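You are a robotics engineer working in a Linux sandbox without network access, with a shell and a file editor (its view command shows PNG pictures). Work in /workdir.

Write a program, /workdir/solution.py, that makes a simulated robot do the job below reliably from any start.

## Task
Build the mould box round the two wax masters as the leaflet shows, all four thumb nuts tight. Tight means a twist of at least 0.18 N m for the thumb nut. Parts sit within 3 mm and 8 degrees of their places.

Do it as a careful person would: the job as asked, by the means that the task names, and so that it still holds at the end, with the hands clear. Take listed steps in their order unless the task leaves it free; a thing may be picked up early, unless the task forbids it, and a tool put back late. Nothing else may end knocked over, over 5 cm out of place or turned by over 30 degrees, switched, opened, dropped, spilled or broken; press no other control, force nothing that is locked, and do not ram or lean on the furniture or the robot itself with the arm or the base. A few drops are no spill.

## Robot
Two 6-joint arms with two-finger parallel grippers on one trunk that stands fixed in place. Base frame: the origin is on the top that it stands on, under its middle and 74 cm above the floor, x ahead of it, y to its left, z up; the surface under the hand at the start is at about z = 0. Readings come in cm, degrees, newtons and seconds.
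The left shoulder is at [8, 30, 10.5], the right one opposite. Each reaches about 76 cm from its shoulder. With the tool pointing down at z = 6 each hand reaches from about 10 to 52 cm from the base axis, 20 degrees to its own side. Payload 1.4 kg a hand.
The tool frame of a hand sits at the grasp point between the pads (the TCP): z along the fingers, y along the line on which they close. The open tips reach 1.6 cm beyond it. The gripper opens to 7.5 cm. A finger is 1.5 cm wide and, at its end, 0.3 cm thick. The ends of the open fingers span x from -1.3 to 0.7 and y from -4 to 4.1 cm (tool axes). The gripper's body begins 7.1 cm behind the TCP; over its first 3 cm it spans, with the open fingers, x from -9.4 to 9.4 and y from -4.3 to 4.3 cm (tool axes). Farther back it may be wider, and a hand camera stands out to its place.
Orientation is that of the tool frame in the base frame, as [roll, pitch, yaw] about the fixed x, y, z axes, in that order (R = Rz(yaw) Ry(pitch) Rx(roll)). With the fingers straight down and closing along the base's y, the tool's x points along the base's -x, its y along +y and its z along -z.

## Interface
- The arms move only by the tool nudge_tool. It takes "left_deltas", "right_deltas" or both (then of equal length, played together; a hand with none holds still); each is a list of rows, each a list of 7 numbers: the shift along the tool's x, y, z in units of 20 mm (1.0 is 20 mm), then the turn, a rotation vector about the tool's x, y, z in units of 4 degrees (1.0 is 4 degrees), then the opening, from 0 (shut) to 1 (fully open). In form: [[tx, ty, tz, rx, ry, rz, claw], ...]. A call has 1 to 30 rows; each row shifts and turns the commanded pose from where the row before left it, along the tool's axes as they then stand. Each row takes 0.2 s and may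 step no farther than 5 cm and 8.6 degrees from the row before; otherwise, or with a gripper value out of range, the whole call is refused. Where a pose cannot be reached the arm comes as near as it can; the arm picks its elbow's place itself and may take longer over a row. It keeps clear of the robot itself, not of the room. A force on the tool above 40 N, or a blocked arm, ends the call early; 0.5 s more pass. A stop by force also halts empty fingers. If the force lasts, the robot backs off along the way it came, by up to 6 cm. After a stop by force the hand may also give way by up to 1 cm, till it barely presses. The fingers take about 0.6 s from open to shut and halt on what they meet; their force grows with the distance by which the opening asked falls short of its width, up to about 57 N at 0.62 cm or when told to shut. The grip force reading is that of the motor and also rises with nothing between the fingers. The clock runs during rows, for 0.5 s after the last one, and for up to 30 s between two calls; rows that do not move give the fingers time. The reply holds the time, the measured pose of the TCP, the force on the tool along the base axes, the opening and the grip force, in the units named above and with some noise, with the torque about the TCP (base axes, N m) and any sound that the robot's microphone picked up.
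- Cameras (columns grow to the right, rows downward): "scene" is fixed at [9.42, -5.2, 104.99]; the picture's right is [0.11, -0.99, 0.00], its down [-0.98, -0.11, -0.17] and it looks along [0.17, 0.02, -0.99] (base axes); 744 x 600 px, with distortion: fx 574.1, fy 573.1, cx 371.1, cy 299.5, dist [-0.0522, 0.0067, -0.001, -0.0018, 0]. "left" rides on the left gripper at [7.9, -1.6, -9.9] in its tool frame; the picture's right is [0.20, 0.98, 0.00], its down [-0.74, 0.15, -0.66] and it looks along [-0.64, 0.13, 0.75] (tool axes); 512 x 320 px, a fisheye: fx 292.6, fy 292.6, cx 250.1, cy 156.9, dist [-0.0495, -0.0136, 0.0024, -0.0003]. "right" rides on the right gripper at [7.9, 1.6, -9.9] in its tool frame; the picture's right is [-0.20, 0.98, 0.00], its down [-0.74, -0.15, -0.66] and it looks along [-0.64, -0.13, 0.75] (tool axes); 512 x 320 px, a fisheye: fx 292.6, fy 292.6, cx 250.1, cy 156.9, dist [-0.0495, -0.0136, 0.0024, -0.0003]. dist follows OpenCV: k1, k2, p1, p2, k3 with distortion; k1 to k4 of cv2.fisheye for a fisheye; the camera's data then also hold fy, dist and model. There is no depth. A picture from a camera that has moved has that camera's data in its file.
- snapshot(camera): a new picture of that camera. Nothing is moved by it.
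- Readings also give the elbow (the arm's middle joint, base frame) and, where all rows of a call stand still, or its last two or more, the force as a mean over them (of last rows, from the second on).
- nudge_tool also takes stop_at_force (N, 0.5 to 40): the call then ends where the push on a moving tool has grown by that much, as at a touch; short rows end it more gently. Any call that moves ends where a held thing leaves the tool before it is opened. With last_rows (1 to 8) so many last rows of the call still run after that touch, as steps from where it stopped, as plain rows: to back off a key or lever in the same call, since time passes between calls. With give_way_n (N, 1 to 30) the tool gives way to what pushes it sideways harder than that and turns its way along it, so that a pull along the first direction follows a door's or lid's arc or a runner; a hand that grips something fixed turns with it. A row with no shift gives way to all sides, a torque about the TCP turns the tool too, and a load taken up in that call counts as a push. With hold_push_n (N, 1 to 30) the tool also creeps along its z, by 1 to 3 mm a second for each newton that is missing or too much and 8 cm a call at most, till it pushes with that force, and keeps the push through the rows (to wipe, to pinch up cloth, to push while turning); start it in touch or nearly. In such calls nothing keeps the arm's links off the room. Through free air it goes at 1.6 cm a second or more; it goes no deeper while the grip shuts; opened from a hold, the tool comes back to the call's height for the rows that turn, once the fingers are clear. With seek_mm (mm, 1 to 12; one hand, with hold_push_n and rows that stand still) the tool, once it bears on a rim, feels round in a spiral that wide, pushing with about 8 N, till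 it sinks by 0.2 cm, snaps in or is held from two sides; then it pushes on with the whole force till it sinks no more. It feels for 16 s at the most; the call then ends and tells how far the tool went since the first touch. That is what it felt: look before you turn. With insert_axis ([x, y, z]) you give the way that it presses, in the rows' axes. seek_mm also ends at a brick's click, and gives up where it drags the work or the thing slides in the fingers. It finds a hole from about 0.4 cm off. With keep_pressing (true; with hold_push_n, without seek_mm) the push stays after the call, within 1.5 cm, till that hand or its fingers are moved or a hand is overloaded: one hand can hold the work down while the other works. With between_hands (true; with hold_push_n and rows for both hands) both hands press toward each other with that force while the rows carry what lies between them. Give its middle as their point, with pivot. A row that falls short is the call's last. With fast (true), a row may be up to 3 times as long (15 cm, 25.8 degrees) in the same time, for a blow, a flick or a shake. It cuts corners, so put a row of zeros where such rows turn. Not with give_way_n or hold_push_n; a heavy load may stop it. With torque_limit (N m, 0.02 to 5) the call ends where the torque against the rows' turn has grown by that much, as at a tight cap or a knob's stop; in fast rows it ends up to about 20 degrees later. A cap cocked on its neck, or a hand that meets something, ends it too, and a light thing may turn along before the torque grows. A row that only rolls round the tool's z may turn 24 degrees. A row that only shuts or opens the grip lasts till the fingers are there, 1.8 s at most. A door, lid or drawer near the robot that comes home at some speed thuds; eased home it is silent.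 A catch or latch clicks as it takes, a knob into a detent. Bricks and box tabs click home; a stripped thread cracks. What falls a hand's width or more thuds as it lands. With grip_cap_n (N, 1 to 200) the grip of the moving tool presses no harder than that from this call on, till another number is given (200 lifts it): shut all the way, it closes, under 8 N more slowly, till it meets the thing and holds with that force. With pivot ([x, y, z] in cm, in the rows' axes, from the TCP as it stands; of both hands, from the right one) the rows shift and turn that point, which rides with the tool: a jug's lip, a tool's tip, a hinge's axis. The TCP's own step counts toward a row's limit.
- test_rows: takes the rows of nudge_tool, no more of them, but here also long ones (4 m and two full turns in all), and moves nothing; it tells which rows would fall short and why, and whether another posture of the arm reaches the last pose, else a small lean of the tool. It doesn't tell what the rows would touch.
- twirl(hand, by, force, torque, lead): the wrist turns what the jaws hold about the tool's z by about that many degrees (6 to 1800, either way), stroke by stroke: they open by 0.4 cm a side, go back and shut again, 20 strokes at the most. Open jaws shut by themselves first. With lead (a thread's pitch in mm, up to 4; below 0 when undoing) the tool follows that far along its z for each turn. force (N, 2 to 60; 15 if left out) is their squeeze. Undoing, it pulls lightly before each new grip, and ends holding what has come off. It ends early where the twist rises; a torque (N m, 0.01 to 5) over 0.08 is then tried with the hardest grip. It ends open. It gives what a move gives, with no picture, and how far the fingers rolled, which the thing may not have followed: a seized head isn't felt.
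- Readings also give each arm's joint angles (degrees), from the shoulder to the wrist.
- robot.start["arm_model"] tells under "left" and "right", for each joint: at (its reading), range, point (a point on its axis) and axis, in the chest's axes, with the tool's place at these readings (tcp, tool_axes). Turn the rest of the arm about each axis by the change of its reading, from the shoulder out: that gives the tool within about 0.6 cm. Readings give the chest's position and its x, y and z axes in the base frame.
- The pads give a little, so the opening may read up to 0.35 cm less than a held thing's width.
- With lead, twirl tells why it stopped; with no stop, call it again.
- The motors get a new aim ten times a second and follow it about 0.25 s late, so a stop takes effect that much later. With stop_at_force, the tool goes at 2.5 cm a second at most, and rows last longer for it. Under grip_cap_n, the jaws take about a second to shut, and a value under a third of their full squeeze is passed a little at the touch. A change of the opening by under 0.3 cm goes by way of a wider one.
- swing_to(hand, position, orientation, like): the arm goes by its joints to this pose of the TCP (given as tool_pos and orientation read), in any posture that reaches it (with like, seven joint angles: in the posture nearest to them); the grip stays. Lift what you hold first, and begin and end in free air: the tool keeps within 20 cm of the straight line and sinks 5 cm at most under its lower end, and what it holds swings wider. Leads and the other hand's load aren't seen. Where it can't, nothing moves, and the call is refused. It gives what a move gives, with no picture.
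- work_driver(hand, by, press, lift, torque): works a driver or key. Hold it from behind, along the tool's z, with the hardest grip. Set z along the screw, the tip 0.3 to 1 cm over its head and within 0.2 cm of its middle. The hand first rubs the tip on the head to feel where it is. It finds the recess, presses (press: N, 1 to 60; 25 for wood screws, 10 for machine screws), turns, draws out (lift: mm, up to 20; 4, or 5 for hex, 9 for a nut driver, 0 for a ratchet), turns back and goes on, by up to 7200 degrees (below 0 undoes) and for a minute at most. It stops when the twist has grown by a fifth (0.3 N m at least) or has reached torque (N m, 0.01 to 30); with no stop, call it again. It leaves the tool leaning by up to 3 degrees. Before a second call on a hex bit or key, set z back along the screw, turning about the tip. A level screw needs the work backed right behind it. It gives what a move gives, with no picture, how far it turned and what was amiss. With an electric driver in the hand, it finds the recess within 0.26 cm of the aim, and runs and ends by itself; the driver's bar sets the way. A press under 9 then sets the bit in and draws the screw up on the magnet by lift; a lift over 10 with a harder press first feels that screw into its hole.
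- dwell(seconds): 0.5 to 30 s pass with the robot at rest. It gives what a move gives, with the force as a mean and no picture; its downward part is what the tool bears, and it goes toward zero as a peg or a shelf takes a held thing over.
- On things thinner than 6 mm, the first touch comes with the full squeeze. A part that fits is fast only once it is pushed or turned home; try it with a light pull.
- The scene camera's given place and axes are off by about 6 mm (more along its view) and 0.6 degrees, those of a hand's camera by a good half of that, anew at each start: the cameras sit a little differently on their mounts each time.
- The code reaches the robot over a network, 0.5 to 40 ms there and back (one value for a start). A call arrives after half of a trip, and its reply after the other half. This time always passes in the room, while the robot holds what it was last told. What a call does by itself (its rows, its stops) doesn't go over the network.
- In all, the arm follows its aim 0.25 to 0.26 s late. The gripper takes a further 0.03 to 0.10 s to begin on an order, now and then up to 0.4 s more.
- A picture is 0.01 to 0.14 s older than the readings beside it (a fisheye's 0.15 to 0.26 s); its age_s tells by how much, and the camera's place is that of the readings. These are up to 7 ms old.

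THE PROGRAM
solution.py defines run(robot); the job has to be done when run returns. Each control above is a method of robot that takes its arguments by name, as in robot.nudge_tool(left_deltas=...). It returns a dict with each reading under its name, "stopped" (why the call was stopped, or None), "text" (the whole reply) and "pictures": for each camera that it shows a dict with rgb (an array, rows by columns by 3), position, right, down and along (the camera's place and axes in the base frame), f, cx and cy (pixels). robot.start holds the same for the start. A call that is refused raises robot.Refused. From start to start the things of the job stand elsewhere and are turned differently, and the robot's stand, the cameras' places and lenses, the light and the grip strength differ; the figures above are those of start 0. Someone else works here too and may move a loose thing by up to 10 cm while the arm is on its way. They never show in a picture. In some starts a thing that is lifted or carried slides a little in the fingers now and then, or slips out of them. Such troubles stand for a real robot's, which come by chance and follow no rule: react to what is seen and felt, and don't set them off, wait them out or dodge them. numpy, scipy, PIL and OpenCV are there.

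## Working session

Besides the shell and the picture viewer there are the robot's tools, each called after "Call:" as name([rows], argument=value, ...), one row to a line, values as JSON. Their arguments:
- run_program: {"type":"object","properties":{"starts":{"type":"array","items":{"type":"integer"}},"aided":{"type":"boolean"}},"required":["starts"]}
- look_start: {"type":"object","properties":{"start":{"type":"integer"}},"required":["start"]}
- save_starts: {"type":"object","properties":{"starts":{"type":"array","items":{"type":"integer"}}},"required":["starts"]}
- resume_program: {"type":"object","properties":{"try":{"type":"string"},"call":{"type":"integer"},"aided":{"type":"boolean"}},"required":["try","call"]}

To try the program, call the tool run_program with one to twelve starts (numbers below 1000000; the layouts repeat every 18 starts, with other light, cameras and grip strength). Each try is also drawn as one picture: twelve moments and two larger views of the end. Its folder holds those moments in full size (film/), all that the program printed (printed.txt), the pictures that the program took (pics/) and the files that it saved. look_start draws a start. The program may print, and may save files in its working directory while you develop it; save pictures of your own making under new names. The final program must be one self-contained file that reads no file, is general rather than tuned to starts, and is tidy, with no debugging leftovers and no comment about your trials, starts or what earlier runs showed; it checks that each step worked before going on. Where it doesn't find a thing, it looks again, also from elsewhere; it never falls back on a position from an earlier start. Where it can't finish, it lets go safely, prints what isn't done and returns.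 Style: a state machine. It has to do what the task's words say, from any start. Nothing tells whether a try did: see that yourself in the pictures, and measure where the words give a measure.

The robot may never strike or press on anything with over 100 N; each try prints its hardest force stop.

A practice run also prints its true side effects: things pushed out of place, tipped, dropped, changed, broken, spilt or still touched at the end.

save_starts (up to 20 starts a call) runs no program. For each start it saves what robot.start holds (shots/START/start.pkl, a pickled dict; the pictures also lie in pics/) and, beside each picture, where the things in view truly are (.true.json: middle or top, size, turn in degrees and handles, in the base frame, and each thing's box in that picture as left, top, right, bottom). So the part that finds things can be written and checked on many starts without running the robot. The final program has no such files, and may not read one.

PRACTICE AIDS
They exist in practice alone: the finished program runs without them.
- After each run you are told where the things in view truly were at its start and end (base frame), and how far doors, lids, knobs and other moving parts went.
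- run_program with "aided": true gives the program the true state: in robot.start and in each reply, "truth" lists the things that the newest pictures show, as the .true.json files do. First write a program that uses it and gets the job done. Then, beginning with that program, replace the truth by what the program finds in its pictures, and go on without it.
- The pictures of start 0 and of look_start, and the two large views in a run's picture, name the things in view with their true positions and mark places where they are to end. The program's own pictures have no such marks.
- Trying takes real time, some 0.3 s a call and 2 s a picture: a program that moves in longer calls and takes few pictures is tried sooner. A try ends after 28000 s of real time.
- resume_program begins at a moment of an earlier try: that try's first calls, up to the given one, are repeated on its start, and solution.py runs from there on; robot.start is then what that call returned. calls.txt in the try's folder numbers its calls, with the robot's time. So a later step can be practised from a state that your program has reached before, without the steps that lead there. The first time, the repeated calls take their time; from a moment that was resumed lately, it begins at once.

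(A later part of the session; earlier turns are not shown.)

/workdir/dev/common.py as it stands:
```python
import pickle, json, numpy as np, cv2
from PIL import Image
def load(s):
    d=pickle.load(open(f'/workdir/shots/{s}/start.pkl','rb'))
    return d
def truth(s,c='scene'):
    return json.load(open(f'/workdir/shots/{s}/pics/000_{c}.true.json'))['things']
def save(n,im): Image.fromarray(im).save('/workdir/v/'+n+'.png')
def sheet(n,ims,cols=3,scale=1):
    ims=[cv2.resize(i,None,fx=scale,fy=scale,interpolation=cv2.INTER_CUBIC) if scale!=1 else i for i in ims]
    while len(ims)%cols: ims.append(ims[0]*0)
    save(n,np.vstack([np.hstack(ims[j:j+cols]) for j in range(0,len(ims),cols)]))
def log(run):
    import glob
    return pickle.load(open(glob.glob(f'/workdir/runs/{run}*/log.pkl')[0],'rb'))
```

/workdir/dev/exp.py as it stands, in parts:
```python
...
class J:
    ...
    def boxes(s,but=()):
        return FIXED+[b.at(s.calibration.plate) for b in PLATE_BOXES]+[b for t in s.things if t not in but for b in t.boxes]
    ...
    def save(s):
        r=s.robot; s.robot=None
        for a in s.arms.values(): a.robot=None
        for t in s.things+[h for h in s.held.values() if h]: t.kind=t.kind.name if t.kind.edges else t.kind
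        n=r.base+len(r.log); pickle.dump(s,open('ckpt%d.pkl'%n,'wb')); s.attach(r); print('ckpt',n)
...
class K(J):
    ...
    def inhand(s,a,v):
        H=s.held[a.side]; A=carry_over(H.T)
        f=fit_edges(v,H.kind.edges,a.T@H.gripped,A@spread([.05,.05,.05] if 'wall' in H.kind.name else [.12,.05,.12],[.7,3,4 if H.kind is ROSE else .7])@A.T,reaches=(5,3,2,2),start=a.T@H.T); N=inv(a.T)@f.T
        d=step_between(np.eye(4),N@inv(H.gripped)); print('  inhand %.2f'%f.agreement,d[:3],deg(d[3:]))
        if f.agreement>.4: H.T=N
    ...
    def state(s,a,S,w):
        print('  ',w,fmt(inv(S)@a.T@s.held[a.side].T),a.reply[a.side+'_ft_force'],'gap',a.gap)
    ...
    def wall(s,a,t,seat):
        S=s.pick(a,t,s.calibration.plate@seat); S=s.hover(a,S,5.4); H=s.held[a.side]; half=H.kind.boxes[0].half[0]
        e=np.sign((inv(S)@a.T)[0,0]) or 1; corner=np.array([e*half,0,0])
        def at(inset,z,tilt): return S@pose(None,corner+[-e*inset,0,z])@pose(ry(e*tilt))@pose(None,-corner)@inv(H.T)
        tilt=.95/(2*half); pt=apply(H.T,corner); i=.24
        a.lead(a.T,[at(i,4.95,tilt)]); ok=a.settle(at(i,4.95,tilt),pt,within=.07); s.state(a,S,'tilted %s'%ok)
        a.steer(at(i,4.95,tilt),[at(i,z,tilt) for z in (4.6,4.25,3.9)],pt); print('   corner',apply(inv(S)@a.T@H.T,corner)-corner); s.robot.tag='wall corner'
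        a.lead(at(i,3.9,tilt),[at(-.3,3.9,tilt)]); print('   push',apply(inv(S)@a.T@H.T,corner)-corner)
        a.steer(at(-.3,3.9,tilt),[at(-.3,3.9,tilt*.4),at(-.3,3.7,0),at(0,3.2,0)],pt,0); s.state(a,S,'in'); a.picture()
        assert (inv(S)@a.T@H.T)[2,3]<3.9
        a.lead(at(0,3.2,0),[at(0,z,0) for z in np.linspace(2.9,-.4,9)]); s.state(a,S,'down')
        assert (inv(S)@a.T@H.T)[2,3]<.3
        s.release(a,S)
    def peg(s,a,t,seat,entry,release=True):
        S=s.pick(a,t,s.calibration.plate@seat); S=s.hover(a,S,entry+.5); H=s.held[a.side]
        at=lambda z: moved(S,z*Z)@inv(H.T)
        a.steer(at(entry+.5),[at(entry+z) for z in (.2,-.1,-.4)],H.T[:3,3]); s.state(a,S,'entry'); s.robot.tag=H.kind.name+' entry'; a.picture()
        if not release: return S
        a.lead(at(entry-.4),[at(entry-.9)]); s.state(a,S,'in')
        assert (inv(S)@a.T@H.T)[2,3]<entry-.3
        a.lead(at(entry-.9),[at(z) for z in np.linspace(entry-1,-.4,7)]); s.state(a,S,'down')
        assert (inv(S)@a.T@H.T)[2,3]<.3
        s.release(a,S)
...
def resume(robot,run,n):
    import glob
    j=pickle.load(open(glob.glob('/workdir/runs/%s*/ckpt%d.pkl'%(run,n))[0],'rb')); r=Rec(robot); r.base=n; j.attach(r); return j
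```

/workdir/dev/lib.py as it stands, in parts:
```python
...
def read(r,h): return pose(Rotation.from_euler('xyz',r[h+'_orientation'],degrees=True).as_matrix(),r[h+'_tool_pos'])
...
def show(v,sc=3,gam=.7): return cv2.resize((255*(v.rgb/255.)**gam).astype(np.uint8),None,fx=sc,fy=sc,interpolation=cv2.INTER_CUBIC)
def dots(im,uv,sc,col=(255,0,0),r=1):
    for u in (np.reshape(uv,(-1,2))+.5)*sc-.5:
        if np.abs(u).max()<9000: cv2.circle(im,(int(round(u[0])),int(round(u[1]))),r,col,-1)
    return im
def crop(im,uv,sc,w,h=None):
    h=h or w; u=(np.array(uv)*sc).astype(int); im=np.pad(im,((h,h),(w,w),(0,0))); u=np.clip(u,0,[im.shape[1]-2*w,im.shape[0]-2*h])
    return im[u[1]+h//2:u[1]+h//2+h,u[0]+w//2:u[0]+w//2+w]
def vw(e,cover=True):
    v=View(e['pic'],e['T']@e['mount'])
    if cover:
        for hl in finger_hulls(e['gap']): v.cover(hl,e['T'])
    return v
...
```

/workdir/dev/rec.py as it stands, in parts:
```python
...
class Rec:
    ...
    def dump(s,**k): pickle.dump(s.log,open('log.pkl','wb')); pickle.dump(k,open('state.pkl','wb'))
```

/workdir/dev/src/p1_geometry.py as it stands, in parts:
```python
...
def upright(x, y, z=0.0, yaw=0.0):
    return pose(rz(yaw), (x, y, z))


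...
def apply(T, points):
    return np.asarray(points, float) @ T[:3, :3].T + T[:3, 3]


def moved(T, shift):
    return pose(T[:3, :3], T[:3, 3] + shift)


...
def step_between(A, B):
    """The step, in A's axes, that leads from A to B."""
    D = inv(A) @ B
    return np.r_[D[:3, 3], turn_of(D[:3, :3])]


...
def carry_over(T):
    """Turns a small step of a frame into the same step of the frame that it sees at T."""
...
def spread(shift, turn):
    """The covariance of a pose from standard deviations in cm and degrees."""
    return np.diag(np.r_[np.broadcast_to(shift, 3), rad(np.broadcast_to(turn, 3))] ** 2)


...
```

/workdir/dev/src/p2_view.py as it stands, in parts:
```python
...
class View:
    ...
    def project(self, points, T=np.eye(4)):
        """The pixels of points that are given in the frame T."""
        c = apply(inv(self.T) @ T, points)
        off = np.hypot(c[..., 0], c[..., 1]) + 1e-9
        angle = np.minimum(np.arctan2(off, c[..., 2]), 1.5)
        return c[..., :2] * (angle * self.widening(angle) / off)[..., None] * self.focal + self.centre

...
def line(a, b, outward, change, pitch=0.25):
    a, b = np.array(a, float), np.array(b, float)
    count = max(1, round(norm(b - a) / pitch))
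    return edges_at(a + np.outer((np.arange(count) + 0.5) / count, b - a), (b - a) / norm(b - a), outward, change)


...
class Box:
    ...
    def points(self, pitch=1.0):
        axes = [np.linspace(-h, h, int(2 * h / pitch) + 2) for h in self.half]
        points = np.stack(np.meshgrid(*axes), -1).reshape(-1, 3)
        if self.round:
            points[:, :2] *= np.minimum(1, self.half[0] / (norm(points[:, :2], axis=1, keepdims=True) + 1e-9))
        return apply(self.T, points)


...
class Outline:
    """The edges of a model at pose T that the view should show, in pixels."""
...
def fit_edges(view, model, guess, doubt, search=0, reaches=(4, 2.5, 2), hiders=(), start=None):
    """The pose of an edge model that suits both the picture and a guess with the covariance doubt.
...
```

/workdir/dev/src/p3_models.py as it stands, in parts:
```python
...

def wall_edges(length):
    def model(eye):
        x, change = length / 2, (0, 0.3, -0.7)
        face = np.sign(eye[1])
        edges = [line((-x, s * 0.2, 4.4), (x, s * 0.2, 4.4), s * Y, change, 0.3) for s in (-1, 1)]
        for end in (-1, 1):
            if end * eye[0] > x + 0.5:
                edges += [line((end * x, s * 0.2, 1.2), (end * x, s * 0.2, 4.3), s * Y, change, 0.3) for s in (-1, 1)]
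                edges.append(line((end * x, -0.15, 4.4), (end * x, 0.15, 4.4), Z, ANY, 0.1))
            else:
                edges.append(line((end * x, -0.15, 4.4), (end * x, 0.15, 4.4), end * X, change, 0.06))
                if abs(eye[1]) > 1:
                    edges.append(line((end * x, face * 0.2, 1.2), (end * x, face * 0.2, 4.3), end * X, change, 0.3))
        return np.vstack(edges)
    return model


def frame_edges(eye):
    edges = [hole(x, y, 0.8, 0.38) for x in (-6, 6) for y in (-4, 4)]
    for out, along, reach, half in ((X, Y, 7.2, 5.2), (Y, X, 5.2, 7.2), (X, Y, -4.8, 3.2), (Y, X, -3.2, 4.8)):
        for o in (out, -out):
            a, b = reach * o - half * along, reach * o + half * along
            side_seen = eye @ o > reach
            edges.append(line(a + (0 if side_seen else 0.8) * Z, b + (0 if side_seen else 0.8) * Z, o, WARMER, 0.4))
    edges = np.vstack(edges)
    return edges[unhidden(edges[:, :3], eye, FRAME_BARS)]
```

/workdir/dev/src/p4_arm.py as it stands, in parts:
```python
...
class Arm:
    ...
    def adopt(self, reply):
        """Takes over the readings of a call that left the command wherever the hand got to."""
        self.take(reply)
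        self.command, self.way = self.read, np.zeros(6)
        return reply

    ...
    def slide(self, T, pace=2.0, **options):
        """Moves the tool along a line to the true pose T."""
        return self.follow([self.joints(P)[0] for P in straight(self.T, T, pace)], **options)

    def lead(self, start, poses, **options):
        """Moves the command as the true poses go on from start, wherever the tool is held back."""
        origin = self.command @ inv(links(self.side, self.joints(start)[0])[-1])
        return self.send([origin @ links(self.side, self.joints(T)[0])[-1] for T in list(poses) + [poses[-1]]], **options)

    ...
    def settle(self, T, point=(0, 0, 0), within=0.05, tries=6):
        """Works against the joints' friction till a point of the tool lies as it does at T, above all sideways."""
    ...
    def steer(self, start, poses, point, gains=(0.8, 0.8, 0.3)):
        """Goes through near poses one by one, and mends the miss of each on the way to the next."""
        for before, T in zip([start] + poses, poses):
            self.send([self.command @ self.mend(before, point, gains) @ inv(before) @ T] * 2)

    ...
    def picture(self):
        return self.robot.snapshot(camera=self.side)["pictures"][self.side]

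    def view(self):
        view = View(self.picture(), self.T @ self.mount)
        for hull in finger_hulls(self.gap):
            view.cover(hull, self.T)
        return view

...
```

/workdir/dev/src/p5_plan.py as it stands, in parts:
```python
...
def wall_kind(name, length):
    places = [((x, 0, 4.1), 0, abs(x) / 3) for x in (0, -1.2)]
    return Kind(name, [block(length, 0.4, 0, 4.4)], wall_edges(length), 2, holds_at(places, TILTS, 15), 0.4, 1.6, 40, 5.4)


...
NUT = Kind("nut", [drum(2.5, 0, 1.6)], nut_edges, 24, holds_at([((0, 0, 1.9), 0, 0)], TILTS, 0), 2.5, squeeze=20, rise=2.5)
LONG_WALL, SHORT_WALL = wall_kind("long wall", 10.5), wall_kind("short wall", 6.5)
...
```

```bash
cd /workdir/dev; python - <<'E'
s=open('src/p3_models.py').read()
old=s[s.index('def wall_edges'):s.index('def frame_edges')]
new='''def wall_edges(length):
    def model(eye):
        x, half, change = length / 2, 0.19, (0, 0.3, -0.7)
        edges = [line((-x, s * half, 4.4), (x, s * half, 4.4), s * Y, change, 0.3) for s in (-1, 1)]
        for end in (-1, 1):
            near = end * eye[0] > x + 0.5
            z = 0 if near else 4.4
            edges.append(line((end * x, -0.1, z), (end * x, 0.1, z), -Z if near else end * X, change, 0.02))
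            sides = (-1, 1) if near else [np.sign(eye[1])] if abs(eye[1]) > 1 else []
            edges += [line((end * x, s * half, 0.4), (end * x, s * half, 4.3), s * Y if near else end * X, change, 0.3) for s in sides]
        return np.vstack(edges)
    return model


'''
s=s.replace(old,new); open('src/p3_models.py','w').write(s)
s=open('src/p5_plan.py').read()
s=s.replace("places = [((x, 0, 4.1), 0, abs(x) / 3) for x in (0, -1.2)]","places = [((3.3 - length / 2, 0, 4.1), 0, 0)]")
open('src/p5_plan.py','w').write(s)
s=open('exp.py').read()
s=s.replace("[.05,.05,.05] if 'wall' in H.kind.name else [.12,.05,.12],","[.15,.05,.06] if 'wall' in H.kind.name else [.12,.05,.12],")
a=s.index("        tilt=.95/"); b=s.index("        a.lead(at(0,3.2,0)")
s=s[:a]+'''        tilt=.95/(2*half)
        for i in (.19,.07,.3,.19):
            pt=apply(H.T,corner)
            a.lead(a.T,[at(i,4.95,tilt)]); ok=a.settle(at(i,4.95,tilt),pt,within=.06)
            a.steer(at(i,4.95,tilt),[at(i,z,tilt) for z in (4.6,4.25,3.9)],pt); print('   corner',apply(inv(S)@a.T@H.T,corner)-corner); s.robot.tag='wall corner'; a.picture()
            a.lead(at(i,3.9,tilt),[at(-.35,3.9,tilt)]); print('   push',apply(inv(S)@a.T@H.T,corner)-corner)
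            a.steer(at(-.35,3.9,tilt),[at(-.35,3.9,tilt*.4),at(-.35,3.7,0),at(0,3.2,0)],pt,0); s.state(a,S,'in')
            if (inv(S)@a.T@H.T)[2,3]<3.95: break
            a.slide(moved(a.T,1.2*Z)); s.inhand(a,a.view())
        else: raise Exception('stuck')
'''+s[b:]
s=s.replace("np.linspace(2.9,-.4,9)","np.linspace(2.9,-.7,9)").replace("np.linspace(entry-1,-.4,7)","np.linspace(entry-1,-.7,7)")
open('exp.py','w').write(s)
E
python - <<'E'
import sys; sys.path.insert(0,'/workdir/dev')
from lib import *
print(LONG_WALL.holds[2][0], LONG_WALL.holds[2][0]@[7.9,0,-9.9,1])
E
```

```text
[[-0.94  0.    0.34 -1.95]
 [ 0.    1.    0.    0.  ]
 [-0.34  0.   -0.94  4.1 ]
 [ 0.    0.    0.    1.  ]] [-12.76   0.    10.7    1.  ]
```

Call:
resume_program(try="014_start0", call=173)

```text
start 0: the program ran to its end; ended at 463 s after 195 calls; force stops 0; side effects: none; picture: runs/019_start0/film.png
truly, at the start (base frame, cm): red master rose middle [17.4, -8.1, 1.3], turned -2.0 degrees; yellow master daisy middle [12.5, -15.7, 1.1], turned 34.0 degrees; grooved post middle [17.3, 9.1, 2.3], turned -145.0 degrees; grooved post middle [45.5, 30.2, 2.3], turned -26.0 degrees; grooved post middle [21.4, 17.2, 2.3], turned 58.0 degrees; grooved post middle [33.0, 22.6, 2.3], turned 36.0 degrees; long amber wall middle [49.4, -28.6, 3.0], turned -95.0 degrees; long amber wall middle [45.2, -28.2, 3.0], turned -95.0 degrees; short amber wall middle [41.0, -27.8, 3.0], turned -95.0 degrees; short amber wall middle [36.8, -27.4, 3.0], turned -95.0 degrees; blue top frame middle [48.6, 5.7, 1.6], turned -89.0 degrees; thumb nut middle [25.0, 30.7, 0.8], turned 26.0 degrees; thumb nut middle [14.0, 21.5, 0.8], turned 131.0 degrees; thumb nut middle [28.6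, 7.4, 0.8], turned -34.0 degrees; thumb nut middle [32.4, 14.2, 0.8], turned -156.0 degrees; wall rest middle [43.1, -28.0, 0.9], turned -95.0 degrees
truly, at the end (base frame, cm): red master rose middle [32.5, -2.9, 2.9], turned -16.0 degrees; yellow master daisy middle [32.5, -8.1, 2.7], turned 75.0 degrees; grooved post middle [36.5, 0.5, 3.9], turned -89.0 degrees; grooved post middle [36.5, -11.5, 3.9], turned 0.0 degrees; grooved post middle [28.5, 0.5, 3.9], turned 91.0 degrees; grooved post middle [28.5, -11.5, 3.9], turned 0.0 degrees; long amber wall middle [28.5, -5.5, 3.8], turned -90.0 degrees; long amber wall middle [36.5, -5.5, 3.8], turned -90.0 degrees; short amber wall middle [32.6, -11.5, 3.8], turned 180.0 degrees; short amber wall middle [32.5, 0.5, 3.8], turned 180.0 degrees; blue top frame middle [32.6, -5.5, 6.5], turned -90.0 degrees; thumb nut middle [25.0, 30.7, 0.8], turned 26.0 degrees; thumb nut middle [14.0, 21.5, 0.8], turned 131.0 degrees; thumb nut middle [28.6, 7.4, 0.8], turned -34.0 degrees; thumb nut middle [32.4, 14.2, 0.8], turned -156.0 degrees; wall rest middle [43.1, -28.0, 0.9], turned -95.0 degrees
tilt[-0.32 -0.07] [0.9, -0.1, 1.9] gap 0.32
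short wall right cost 2.6 tilt 19
  locate 0.81 [ 0.03 -0.09 -0.03]
  locate 0.85 [0.03 0.1  0.02]
  gap 0.32 force 35.3 off [ 0.04 -0.08 -0.2 ]
  inhand 0.96 [ 0.05 -0.02 -0.  ] [ 0.4  -1.71 -0.5 ]
  sight 0.79 n247 [ 0.05  0.06 -0.04] [-0.07 -0.    0.01]
  inhand 0.95 [-0.05 -0.04 -0.01] [ 0.51 -3.31 -0.74]
  settled 3 [-0.01 -0.01  5.41] tilt[-0.01  0.05]
   corner [-0.28 -0.06  4.32]
   push [-0.18 -0.05  4.3 ]
   in [-0.1  -0.14  4.24] tilt[-0.12  0.13] [0.6, 0.6, 5.2] gap 0.32
  inhand 0.68 [ 0.12 -0.02 -0.  ] [ 0.07 -0.69 -0.34]
   corner [-0.13  0.01  3.89]
   push [-0.11 -0.01  3.75]
   in [-0.06  0.06  3.21] tilt[-0.45 -0.16] [0.1, -0.2, -0.8] gap 0.32
   down [-0.13  0.06  0.  ] tilt[-0.47 -0.23] [-0.9, 0.4, 4.7] gap 0.32
long wall right cost 2.4 tilt 10
  locate 0.89 [ 0.03 -0.15 -0.03]
  locate 0.89 [ 0.01  0.12 -0.05]
  gap 0.32 force 35.0 off [-0.01 -0.02 -0.1 ]
  inhand 0.94 [ 0.07 -0.02  0.  ] [ 0.45 -1.48 -0.4 ]
  sight 0.76 n241 [-0.06  0.08 -0.02] [0.04 0.1  0.11]
  inhand 0.96 [ 0.07 -0.02  0.  ] [ 0.38 -1.51 -0.42]
  settled 2 [-0.03 -0.03  5.44] tilt[-0.06 -0.1 ]
   corner [-0.19  0.02  4.15]
   push [-0.06  0.12  3.88]
   in [-0.05  0.11  3.47] tilt[-0.25  0.37] [0.3, 0.1, 0.5] gap 0.32
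   down [-0.09  0.06  0.13] tilt[-0.27  0.4 ] [0.8, 0.0, 5.9] gap 0.32
long wall right cost 3.6 tilt 10
  locate 0.76 [ 0.01 -0.11  0.04]
  locate 0.84 [ 0.02  0.15 -0.12]
  gap 0.32 force 34.9 off [-0.05  0.02  0.02]
  inhand 0.90 [ 0.06 -0.02  0.  ] [ 0.45 -1.3  -0.39]
  sight 0.81 n277 [-0.03  0.06 -0.08] [-0.06  0.06 -0.23]
  inhand 0.92 [ 0.03 -0.02  0.  ] [ 0.51 -2.19 -0.42]
  settled 6 [-0.   -0.06  5.31] tilt[-0.22  0.04]
   corner [-0.24  0.11  4.14]
   push [-0.15  0.08  3.82]
   in [-0.12  0.07  3.26] tilt[-0.39  0.17] [-0.3, -0.9, -0.4] gap 0.32
   down [-0.16  0.06  0.2 ] tilt[-0.29  0.08] [-0.1, -0.6, 6.8] gap 0.32
ckpt 335
frame right cost 2.7 tilt 30
  locate 0.92 [-0.03 -0.02  0.02]
  locate 0.84 [-0.08  0.1   0.03]
  gap 1.94 force 44.5 off [-0.28 -0.15 -0.39]
  inhand 0.88 [ 0.06 -0.03  0.04] [ 0.1  -0.35 -0.12]
  sight 0.80 n167 [ 0.06 -0.   -0.09] [0.05 0.11 0.06]
  inhand 0.86 [ 0.06 -0.06  0.07] [ 0.16 -0.4  -0.12]
  settled 6 [ 0.05 -0.08  2.6 ] tilt[ 0.01 -0.13]
   entry [-0.03  0.12  1.87] tilt[-0.02  0.12] [0.5, 0.3, -0.7] gap 1.94
   in [-0.01  0.13  1.28] tilt[-0.01  0.21] [-0.7, 0.1, -0.2] gap 1.94
   down [-0.08  0.18 -0.03] tilt[0.2  0.04] [-1.4, -0.3, 2.5] gap 1.94
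ckpt 368
```

```bash
cd /workdir; grep -v "sight\|gap 0.32 force" runs/019_start0/printed.txt | head -36
```

```text
short wall right cost 2.6 tilt 19
  locate 0.82 [-0.05 -0.07 -0.03]
  locate 0.82 [0.03 0.04 0.03]
  inhand 0.96 [ 0.01 -0.02 -0.  ] [ 0.26 -1.72 -0.42]
  inhand 0.96 [ 0.02 -0.03 -0.  ] [ 0.31 -1.81 -0.44]
  settled 6 [ 0.03 -0.01  5.21] tilt[-0.06 -0.18]
   corner [-0.24 -0.03  4.07]
   push [-0.12 -0.07  4.07]
   in [-0.08 -0.06  3.8 ] tilt[-0.41 -0.24] [0.0, 0.4, -0.6] gap 0.32
   down [-0.1  -0.05  0.14] tilt[-0.32 -0.07] [0.9, -0.1, 1.9] gap 0.32
short wall right cost 2.6 tilt 19
  locate 0.81 [ 0.03 -0.09 -0.03]
  locate 0.85 [0.03 0.1  0.02]
  inhand 0.96 [ 0.05 -0.02 -0.  ] [ 0.4  -1.71 -0.5 ]
  inhand 0.95 [-0.05 -0.04 -0.01] [ 0.51 -3.31 -0.74]
  settled 3 [-0.01 -0.01  5.41] tilt[-0.01  0.05]
   corner [-0.28 -0.06  4.32]
   push [-0.18 -0.05  4.3 ]
   in [-0.1  -0.14  4.24] tilt[-0.12  0.13] [0.6, 0.6, 5.2] gap 0.32
  inhand 0.68 [ 0.12 -0.02 -0.  ] [ 0.07 -0.69 -0.34]
   corner [-0.13  0.01  3.89]
   push [-0.11 -0.01  3.75]
   in [-0.06  0.06  3.21] tilt[-0.45 -0.16] [0.1, -0.2, -0.8] gap 0.32
   down [-0.13  0.06  0.  ] tilt[-0.47 -0.23] [-0.9, 0.4, 4.7] gap 0.32
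long wall right cost 2.4 tilt 10
  locate 0.89 [ 0.03 -0.15 -0.03]
  locate 0.89 [ 0.01  0.12 -0.05]
  inhand 0.94 [ 0.07 -0.02  0.  ] [ 0.45 -1.48 -0.4 ]
  inhand 0.96 [ 0.07 -0.02  0.  ] [ 0.38 -1.51 -0.42]
  settled 2 [-0.03 -0.03  5.44] tilt[-0.06 -0.1 ]
   corner [-0.19  0.02  4.15]
   push [-0.06  0.12  3.88]
   in [-0.05  0.11  3.47] tilt[-0.25  0.37] [0.3, 0.1, 0.5] gap 0.32
   down [-0.09  0.06  0.13] tilt[-0.27  0.4 ] [0.8, 0.0, 5.9] gap 0.32
long wall right cost 3.6 tilt 10
  locate 0.76 [ 0.01 -0.11  0.04]
```

```bash
cd /workdir/dev; python - <<'E'
from common import *
from lib import *
KINDS={k.name:k for k in (ROSE,DAISY,POST,NUT,LONG_WALL,SHORT_WALL,FRAME)}
L=[e for e in log('019') if 'pic' in e and e['held'] and 'wall' in e['tag'] and ('over' in e['tag'] or 'corner' in e['tag'])]
ims=[]; sc=6
for e in [L[i] for i in (1,2,4,5,9,10)]:
    v=vw(e); im=show(v,sc); K=KINDS[e['held'][0]]; T=e['T']@e['held'][1]
    o=Outline(v,K.edges,T); dots(im,o.uv[::2],sc,(255,0,255))
    c=o.uv[np.argmin(o.points[:,2])]; im=np.ascontiguousarray(crop(im,c+[0,25],sc,320,640)); cv2.putText(im,'%d %s'%(e['n'],e['tag']),(5,18),0,.6,(255,255,0),2); ims.append(im)
sheet('a',ims,6)
E
```

```text
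(no output)
```

View /workdir/v/a.png

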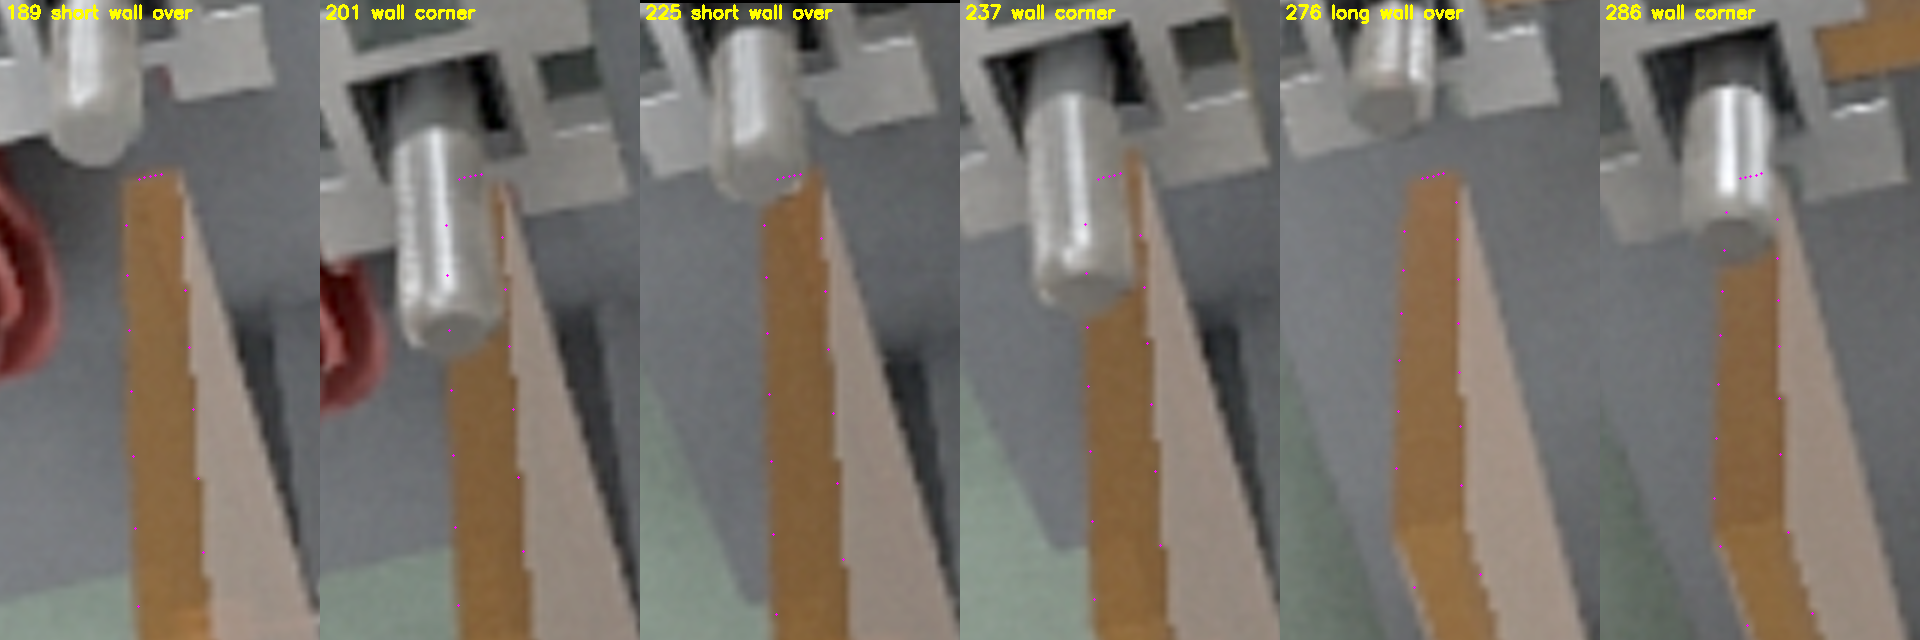

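```bash
cd /workdir/dev; python - <<'E'
from common import *
from lib import *
KINDS={k.name:k for k in (ROSE,DAISY,POST,NUT,LONG_WALL,SHORT_WALL,FRAME)}
L=[e for e in log('019') if 'pic' in e and 'wall' in e['tag']]
ims=[]; sc=6
for i,e in enumerate(L):
    if 'lifted' not in e['tag']: continue
    o=L[i+2]; v=vw(o); im=show(v,sc); K=KINDS[e['held'][0]]; T=o['T']@e['held'][1]; h=K.boxes[0].half[0]; h*=np.sign((inv(T)@o['T'])[0,0])
    P=[(h,y,z) for y in (-.2,0,.2) for z in (0,4.4)]+[(h,y,z) for y in (-.2,.2) for z in (1,2,3)]+[(h*.9,y,4.4) for y in (-.2,.2)]
    dots(im,v.project(P,T),sc,(255,0,255),2); dots(im,v.project(P,o['T']@o['held'][1]),sc,(0,255,255),1)
    im=np.ascontiguousarray(crop(im,v.project((h,0,2.7),T),sc,240,700)); ims.append(im)
    a=L[i-1]; v=vw(a); im=show(v,sc); T=e['held'][1]; T=a['T']@T
    dots(im,v.project(P+[(-h,y,4.4) for y in (-.2,0,.2)],T),sc,(255,0,255),2); ims.append(np.ascontiguousarray(crop(im,v.project((h,0,2.7),T),sc,240,700)))
sheet('a',ims,8)
E
```

```text
(no output)
```

View /workdir/v/a.png

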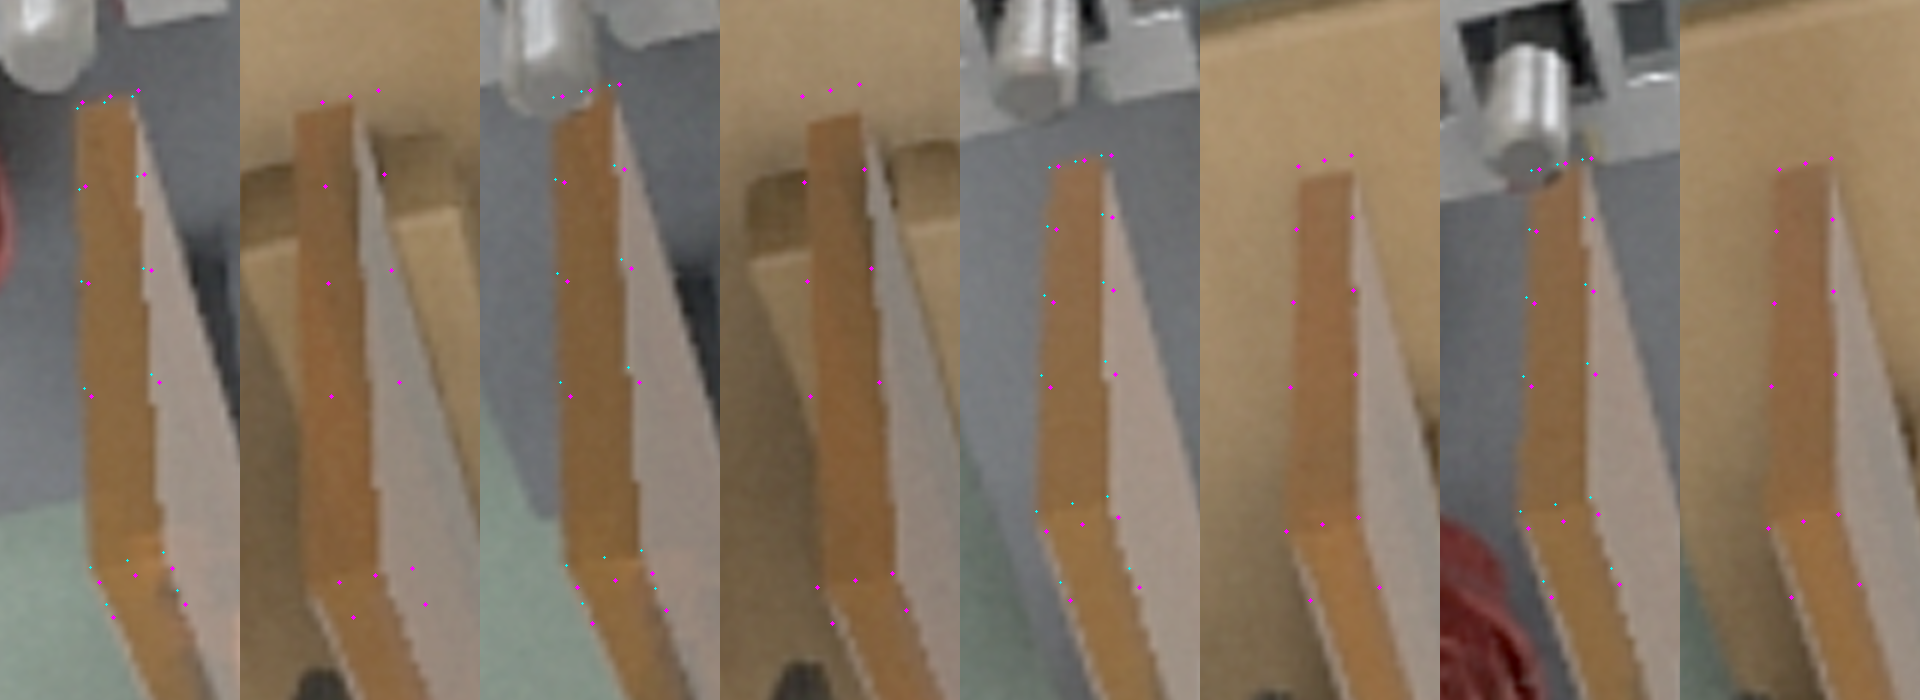

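```bash
cd /workdir/dev; cat > c5.py <<'E'
from common import *
from lib import *
KINDS={k.name:k for k in (ROSE,DAISY,POST,NUT,LONG_WALL,SHORT_WALL,FRAME)}
def wm(length,top,side,foot=True):
    def model(eye):
        x, change = length / 2, (0, 0.3, -0.7)
        edges = [line((-x, s * top, 4.4), (x, s * top, 4.4), s * Y, change, 0.3) for s in (-1, 1)]
        for end in (-1, 1):
            near = end * eye[0] > x + 0.5
            z = 0 if near else 4.4
            if foot or not near: edges.append(line((end * x, -0.1, z), (end * x, 0.1, z), -Z if near else end * X, change, 0.02))
            sides = (-1, 1) if near else [np.sign(eye[1])] if abs(eye[1]) > 1 else []
            edges += [line((end * x, s * side, 0.6), (end * x, s * side, 4.3), s * Y if near else end * X, change, 0.3) for s in sides]
        return np.vstack(edges)
    return model
for run in ('019','018'):
  L=[e for e in log(run) if 'pic' in e and 'wall' in e['tag']]
  for i,e in enumerate(L):
    if 'lifted' not in e['tag']: continue
    for o in (L[i-1],e,L[i+2]):
        v=vw(o); K=KINDS[e['held'][0]]; H=e['held'][1]; T=o['T']@H; A=carry_over(H); s=''
        for top,side in ((.19,.19),(.175,.195),(.16,.195),(.175,.18)):
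            m=wm(2*K.boxes[0].half[0],top,side,o is not L[i-1])
            f=fit_edges(v,m,T,A@spread([.3,.2,.3],[1,3,1])@A.T,reaches=(5,3,2,2),hiders=[b.at(o['plate']) for b in PLATE_BOXES]); d=step_between(np.eye(4),inv(o['T'])@f.T@inv(H))
            s+=' | %.2f %5.2f %5.2f %5.1f'%(f.agreement,d[0],d[2],deg(d[4]))
        print(run,o['n'],o['tag'][-6:],s)
E
python c5.py
```

```text
019 180 all at  | 0.84  0.11 -0.23  -2.0 | 0.88  0.13 -0.24  -1.9 | 0.86  0.14 -0.23  -2.0 | 0.86  0.18 -0.29  -1.5
019 186 lifted  | 0.96  0.01  0.00  -1.7 | 0.96  0.01 -0.01  -1.5 | 0.94  0.00 -0.03  -1.0 | 0.95  0.02 -0.05  -2.0
019 189 l over  | 0.97  0.02  0.01  -1.8 | 0.97  0.02 -0.01  -1.7 | 0.96  0.01 -0.03  -1.3 | 0.96  0.03 -0.05  -2.1
019 216 all at  | 0.89  0.02 -0.02  -1.0 | 0.90  0.00 -0.01  -0.9 | 0.88 -0.00  0.01  -0.7 | 0.89  0.05 -0.07  -0.5
019 222 lifted  | 0.96  0.05  0.01  -1.7 | 0.97  0.05 -0.00  -1.6 | 0.94  0.04 -0.02  -1.2 | 0.95  0.06 -0.05  -2.0
019 225 l over  | 0.97  0.21 -0.01   0.4 | 0.97  0.17 -0.03   0.0 | 0.94  0.14 -0.05   0.2 | 0.96  0.25 -0.09   0.5
019 268 all at  | 0.92  0.10  0.05  -0.7 | 0.95  0.07  0.04  -0.5 | 0.95  0.06  0.06  -0.4 | 0.93  0.14 -0.02  -0.3
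019 273 lifted  | 0.94  0.06  0.02  -1.5 | 0.98  0.07  0.01  -1.5 | 0.97  0.07 -0.02  -1.4 | 0.94  0.08 -0.02  -1.8
019 276 l over  | 0.96  0.06  0.02  -1.5 | 0.98  0.06  0.00  -1.5 | 0.96  0.06 -0.03  -1.3 | 0.96  0.08 -0.03  -1.9
019 302 all at  | 0.82  0.16  0.09  -0.3 | 0.86  0.15  0.08  -0.1 | 0.86  0.13  0.08  -0.1 | 0.85  0.20  0.01  -0.0
019 306 lifted  | 0.92  0.05  0.03  -1.4 | 0.90  0.06  0.01  -1.5 | 0.88  0.05 -0.01  -1.0 | 0.90  0.08 -0.03  -1.7
019 309 l over  | 0.93  0.04  0.05  -1.7 | 0.96  0.05  0.04  -1.8 | 0.94  0.05  0.01  -1.9 | 0.93  0.07 -0.00  -1.8
018 180 all at  | 0.86  0.16 -0.06  -1.7 | 0.89  0.16 -0.06  -1.6 | 0.88  0.15 -0.06  -1.5 | 0.87  0.21 -0.13  -1.4
018 185 lifted  | 0.95 -0.19 -0.03  -2.8 | 0.95 -0.20 -0.03  -2.4 | 0.96 -0.21 -0.05  -1.8 | 0.94 -0.18 -0.08  -2.9
018 188 l over  | 0.96 -0.19 -0.03  -2.4 | 0.98 -0.19 -0.02  -2.4 | 0.97 -0.20 -0.04  -2.1 | 0.95 -0.18 -0.07  -2.8
018 215 all at  | 0.85  0.14 -0.07  -1.3 | 0.87  0.13 -0.05  -1.1 | 0.87  0.11 -0.04  -0.9 | 0.86  0.18 -0.11  -0.8
018 219 lifted  | 0.95 -0.09 -0.02  -1.9 | 0.97 -0.09 -0.02  -2.1 | 0.96 -0.09 -0.04  -2.0 | 0.95 -0.07 -0.07  -2.3
018 222 l over  | 0.95 -0.09 -0.03  -2.0 | 0.97 -0.09 -0.04  -1.9 | 0.95 -0.10 -0.06  -1.5 | 0.96 -0.07 -0.08  -2.3
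018 249 all at  | 0.94  0.08 -0.09  -0.2 | 0.95  0.05 -0.04  -0.2 | 0.93  0.04 -0.01  -0.2 | 0.94  0.14 -0.16   0.2
018 253 lifted  | 0.97  0.05 -0.03   0.7 | 0.98  0.03 -0.11   0.1 | 0.92  0.01 -0.15  -0.2 | 0.98  0.11 -0.16   0.8
018 256 l over  | 0.97  0.06 -0.03   0.9 | 0.98  0.03 -0.12   0.1 | 0.92  0.02 -0.16  -0.2 | 0.98  0.12 -0.17   1.0
018 281 all at  | 0.93  0.35  0.12  -0.7 | 0.95  0.34  0.10  -0.3 | 0.94  0.33  0.11  -0.2 | 0.94  0.41  0.01  -0.1
018 287 lifted  | 0.97  0.08  0.08   0.6 | 0.97  0.05 -0.00  -0.2 | 0.92  0.03 -0.04  -0.5 | 0.97  0.14 -0.06   0.6
018 290 l over  | 0.87  0.09  0.17   0.4 | 0.95  0.06  0.10   0.1 | 0.94  0.06  0.01  -0.4 | 0.91  0.14  0.06   0.8
```

```bash
cd /workdir/dev; python - <<'E'
s=open('c5.py').read()
s=s.replace("edges = [line((-x, s * top, 4.4), (x, s * top, 4.4), s * Y, change, 0.3) for s in (-1, 1)]","f=np.sign(eye[1]); edges = [line((-x, f*y, 4.4), (x, f*y, 4.4), f*np.sign(y) * Y, change, 0.3) for y in (side,-top)]")
s=s.replace("((.19,.19),(.175,.195),(.16,.195),(.175,.18))","((.19,.19),(.17,.19),(.15,.19),(.13,.19))").replace("for o in (L[i-1],e,L[i+2])","for o in (L[i-1],L[i+2])")
open('c5.py','w').write(s)
E
python c5.py
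```

```text
019 180 all at  | 0.84  0.11 -0.23  -2.0 | 0.86  0.13 -0.25  -1.5 | 0.86  0.12 -0.26  -1.2 | 0.85  0.10 -0.25  -1.0
019 189 l over  | 0.97  0.02  0.01  -1.8 | 0.98  0.02 -0.03  -1.6 | 0.98  0.01 -0.07  -1.3 | 0.97  0.01 -0.10  -0.6
019 216 all at  | 0.89  0.02 -0.02  -1.0 | 0.90  0.01 -0.04  -0.6 | 0.90 -0.00 -0.04  -0.2 | 0.90 -0.02 -0.03   0.1
019 225 l over  | 0.97  0.21 -0.01   0.4 | 0.97  0.18 -0.05   0.4 | 0.97  0.15 -0.09   0.4 | 0.96  0.11 -0.11   0.5
019 268 all at  | 0.92  0.10  0.05  -0.7 | 0.94  0.07  0.01  -0.5 | 0.96  0.05 -0.03  -0.4 | 0.95  0.02 -0.06  -0.3
019 276 l over  | 0.96  0.06  0.02  -1.5 | 0.97  0.06 -0.01  -1.3 | 0.98  0.06 -0.06  -0.9 | 0.97  0.05 -0.09  -0.5
019 302 all at  | 0.82  0.16  0.09  -0.3 | 0.85  0.15  0.04  -0.2 | 0.88  0.13 -0.01  -0.2 | 0.95  0.10 -0.04  -0.2
019 309 l over  | 0.93  0.04  0.05  -1.7 | 0.95  0.04  0.02  -1.5 | 0.96  0.03 -0.01  -1.3 | 0.96  0.03 -0.05  -1.0
018 180 all at  | 0.86  0.16 -0.06  -1.7 | 0.88  0.16 -0.08  -1.4 | 0.88  0.15 -0.09  -1.1 | 0.88  0.13 -0.09  -0.8
018 188 l over  | 0.96 -0.19 -0.03  -2.4 | 0.97 -0.19 -0.04  -2.3 | 0.97 -0.20 -0.07  -1.7 | 0.97 -0.21 -0.11  -1.1
018 215 all at  | 0.85  0.14 -0.07  -1.3 | 0.87  0.12 -0.07  -0.7 | 0.88  0.10 -0.07  -0.3 | 0.88  0.07 -0.06   0.0
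018 222 l over  | 0.95 -0.09 -0.03  -2.0 | 0.97 -0.09 -0.06  -1.7 | 0.97 -0.10 -0.10  -1.2 | 0.96 -0.12 -0.14  -0.6
018 249 all at  | 0.94  0.08 -0.09  -0.2 | 0.95  0.07 -0.09   0.0 | 0.96  0.06 -0.09   0.2 | 0.95  0.03 -0.08   0.4
018 256 l over  | 0.97  0.06 -0.03   0.9 | 0.98  0.04 -0.11   0.6 | 0.98  0.03 -0.18   0.4 | 0.95  0.01 -0.23   0.3
018 281 all at  | 0.93  0.35  0.12  -0.7 | 0.95  0.35  0.07  -0.2 | 0.96  0.34  0.05   0.1 | 0.96  0.32  0.06   0.4
018 290 l over  | 0.87  0.09  0.17   0.4 | 0.93  0.07  0.11   0.6 | 0.95  0.05  0.03   0.4 | 0.95  0.03 -0.04   0.2
```

```bash
cd /workdir/dev; python - <<'E'
s=open('src/p3_models.py').read()
old=s[s.index('def wall_edges'):s.index('def frame_edges')]
new='''def wall_edges(length, foot):
    """Foot: whether the lower corner is free. The top of a wall looks pale along its far side."""
    def model(eye):
        x, face, change = length / 2, np.copysign(1, eye[1]), (0, 0.3, -0.7)
        edges = [line((-x, face * y, 4.4), (x, face * y, 4.4), face * np.sign(y) * Y, change, 0.3) for y in (0.19, -0.14)]
        for end in (-1, 1):
            if end * eye[0] > x + 0.5:
                edges += [line((end * x, s * 0.19, 0.6), (end * x, s * 0.19, 4.3), s * Y, change, 0.3) for s in (-1, 1)]
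                edges += [line((end * x, -0.1, 0), (end * x, 0.1, 0), -Z, change, 0.02)] if foot else []
            else:
                edges.append(line((end * x, -0.1, 4.4), (end * x, 0.1, 4.4), end * X, change, 0.02))
                if abs(eye[1]) > 1:
                    edges.append(line((end * x, face * 0.19, 0.6), (end * x, face * 0.19, 4.3), end * X, change, 0.3))
        return np.vstack(edges)
    return model


'''
s=s.replace(old,new); open('src/p3_models.py','w').write(s)
s=open('src/p5_plan.py').read()
s=s.replace("wall_edges(length), 2","wall_edges(length, False), 2")
open('src/p5_plan.py','w').write(s)
E
cat > ../solution.py <<'E'
import sys; sys.path.insert(0,'/workdir/dev')
from exp import *
def run(robot):
    j=resume(robot,'019',368); L,R=j.arms['left'],j.arms['right']
    try:
        g=lambda K:[t for t in j.things if t.kind is K and t not in j.placed]
        a=L; S=j.peg(a,g(NUT)[0],upright(-4,6,6.9),1.23,False)
        H=j.held['left']; print(deg(a.q),a.T[:3,0]); j.save()
        for by in (360,720,720):
            r=j.robot.twirl(hand='left',by=by,force=15,lead=1.0,torque=.1); a.adopt(r)
            print(r['text'].split('\n')[-3:],r['clock']); j.state(a,S,'twirl'); print(deg(a.q)); j.robot.tag='twirl'; a.picture()
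    finally: j.robot.dump(x=j.calibration.x)
E
```

```text
(no output)
```

Call:
resume_program(try="019_start0", call=368)

```text
start 0: the program ran to its end; ended at 700 s after 29 calls; force stops 0; side effects: none; picture: runs/020_start0/film.png
truly, at the start (base frame, cm): red master rose middle [17.4, -8.1, 1.3], turned -2.0 degrees; yellow master daisy middle [12.5, -15.7, 1.1], turned 34.0 degrees; grooved post middle [17.3, 9.1, 2.3], turned -145.0 degrees; grooved post middle [45.5, 30.2, 2.3], turned -26.0 degrees; grooved post middle [21.4, 17.2, 2.3], turned 58.0 degrees; grooved post middle [33.0, 22.6, 2.3], turned 36.0 degrees; long amber wall middle [49.4, -28.6, 3.0], turned -95.0 degrees; long amber wall middle [45.2, -28.2, 3.0], turned -95.0 degrees; short amber wall middle [41.0, -27.8, 3.0], turned -95.0 degrees; short amber wall middle [36.8, -27.4, 3.0], turned -95.0 degrees; blue top frame middle [48.6, 5.7, 1.6], turned -89.0 degrees; thumb nut middle [25.0, 30.7, 0.8], turned 26.0 degrees; thumb nut middle [14.0, 21.5, 0.8], turned 131.0 degrees; thumb nut middle [28.6, 7.4, 0.8], turned -34.0 degrees; thumb nut middle [32.4, 14.2, 0.8], turned -156.0 degrees; wall rest middle [43.1, -28.0, 0.9], turned -95.0 degrees
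truly, at the end (base frame, cm): red master rose middle [32.5, -2.9, 2.9], turned -16.0 degrees; yellow master daisy middle [32.5, -8.1, 2.7], turned 75.0 degrees; grooved post middle [36.5, 0.5, 3.9], turned -89.0 degrees; grooved post middle [36.5, -11.5, 3.9], turned 0.0 degrees; grooved post middle [28.5, 0.5, 3.9], turned 91.0 degrees; grooved post middle [28.5, -11.5, 3.9], turned 0.0 degrees; long amber wall middle [28.5, -5.5, 3.8], turned -90.0 degrees; long amber wall middle [36.5, -5.5, 3.8], turned -90.0 degrees; short amber wall middle [32.6, -11.5, 3.8], turned 180.0 degrees; short amber wall middle [32.5, 0.5, 3.8], turned 180.0 degrees; blue top frame middle [32.5, -5.4, 6.5], turned -90.0 degrees; thumb nut middle [28.5, 0.5, 7.8], turned -125.0 degrees; thumb nut middle [28.6, 7.4, 0.8], turned -34.0 degrees; thumb nut middle [32.4, 14.2, 0.8], turned -156.0 degrees; mould box plate middle [32.5, -5.5, 4.1], turned -90.0 degrees; frame rest middle [48.6, 5.7, 0.6], turned -89.0 degrees
nut left cost 3.8 tilt 0
  locate 0.92 [ 0.08 -0.01  0.07]
  locate 0.84 [ 0.01 -0.    0.12]
  gap 2.46 force 16.6 off [ 0.02 -0.05  0.  ]
  inhand 0.95 [ 0.1  -0.   -0.08] [-0.03 -1.07 -0.  ]
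  sight 0.70 n168 [-0.07 -0.05 -0.04] [0.12 0.12 0.07]
  inhand 0.94 [ 0.11 -0.01 -0.08] [-0.01 -0.95 -0.  ]
  settled 5 [-0.01  0.    1.67] tilt[ 0.03 -0.07]
   entry [-0.08 -0.05  0.94] tilt[0.02 0.08] [-0.2, -0.5, -0.6] gap 2.46
[-59.4   21.68  -4.76  73.78   0.59  89.49] [0.87 0.5  0.02]
ckpt 391
  >> 392 None | fingers rolled: 360.0 strokes: 3
['chest axes: [[1.0, 0.0, 0.0], [0.0, 1.0, 0.0], [0.0, 0.0, 1.0]]', 'fingers rolled: 360.0', 'strokes: 3'] 527.4
   twirl [ 0.01 -0.1   0.71] tilt[-0.4   0.14] [0.8, -0.9, 0.5] gap 5.86
[-59.33  22.    -4.75  73.56   0.17  87.97]
  >> 394 None | fingers rolled: 720.0 strokes: 5
['chest axes: [[1.0, 0.0, 0.0], [0.0, 1.0, 0.0], [0.0, 0.0, 1.0]]', 'fingers rolled: 720.0', 'strokes: 5'] 601.9
   twirl [-0.05  0.14  0.37] tilt[-0.48  0.62] [0.5, 0.2, -0.2] gap 7.51
[-59.21  23.5   -6.12  74.03   0.1   86.09]
  >> 396 None | fingers rolled: 718.0 strokes: 6
['chest axes: [[1.0, 0.0, 0.0], [0.0, 1.0, 0.0], [0.0, 0.0, 1.0]]', 'fingers rolled: 718.0', 'strokes: 6'] 700.4
   twirl [ 0.02 -0.12  0.08] tilt[-0.37 -1.09] [0.7, -1.7, 0.1] gap 7.51
[-54.94  32.42 -18.8   77.35  -0.65  25.26]
```

```bash
cd /workdir; cat runs/020_start0/printed.txt | cut -c1-400 | head -36
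```

```text
nut left cost 3.8 tilt 0
  locate 0.92 [ 0.08 -0.01  0.07]
  locate 0.84 [ 0.01 -0.    0.12]
  gap 2.46 force 16.6 off [ 0.02 -0.05  0.  ]
  inhand 0.95 [ 0.1  -0.   -0.08] [-0.03 -1.07 -0.  ]
  sight 0.70 n168 [-0.07 -0.05 -0.04] [0.12 0.12 0.07]
  inhand 0.94 [ 0.11 -0.01 -0.08] [-0.01 -0.95 -0.  ]
  settled 5 [-0.01  0.    1.67] tilt[ 0.03 -0.07]
   entry [-0.08 -0.05  0.94] tilt[0.02 0.08] [-0.2, -0.5, -0.6] gap 2.46
[-59.4   21.68  -4.76  73.78   0.59  89.49] [0.87 0.5  0.02]
ckpt 391
  >> 392 None | fingers rolled: 360.0 strokes: 3
['chest axes: [[1.0, 0.0, 0.0], [0.0, 1.0, 0.0], [0.0, 0.0, 1.0]]', 'fingers rolled: 360.0', 'strokes: 3'] 527.4
   twirl [ 0.01 -0.1   0.71] tilt[-0.4   0.14] [0.8, -0.9, 0.5] gap 5.86
[-59.33  22.    -4.75  73.56   0.17  87.97]
  >> 394 None | fingers rolled: 720.0 strokes: 5
['chest axes: [[1.0, 0.0, 0.0], [0.0, 1.0, 0.0], [0.0, 0.0, 1.0]]', 'fingers rolled: 720.0', 'strokes: 5'] 601.9
   twirl [-0.05  0.14  0.37] tilt[-0.48  0.62] [0.5, 0.2, -0.2] gap 7.51
[-59.21  23.5   -6.12  74.03   0.1   86.09]
  >> 396 None | fingers rolled: 718.0 strokes: 6
['chest axes: [[1.0, 0.0, 0.0], [0.0, 1.0, 0.0], [0.0, 0.0, 1.0]]', 'fingers rolled: 718.0', 'strokes: 6'] 700.4
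   twirl [ 0.02 -0.12  0.08] tilt[-0.37 -1.09] [0.7, -1.7, 0.1] gap 7.51
[-54.94  32.42 -18.8   77.35  -0.65  25.26]
```

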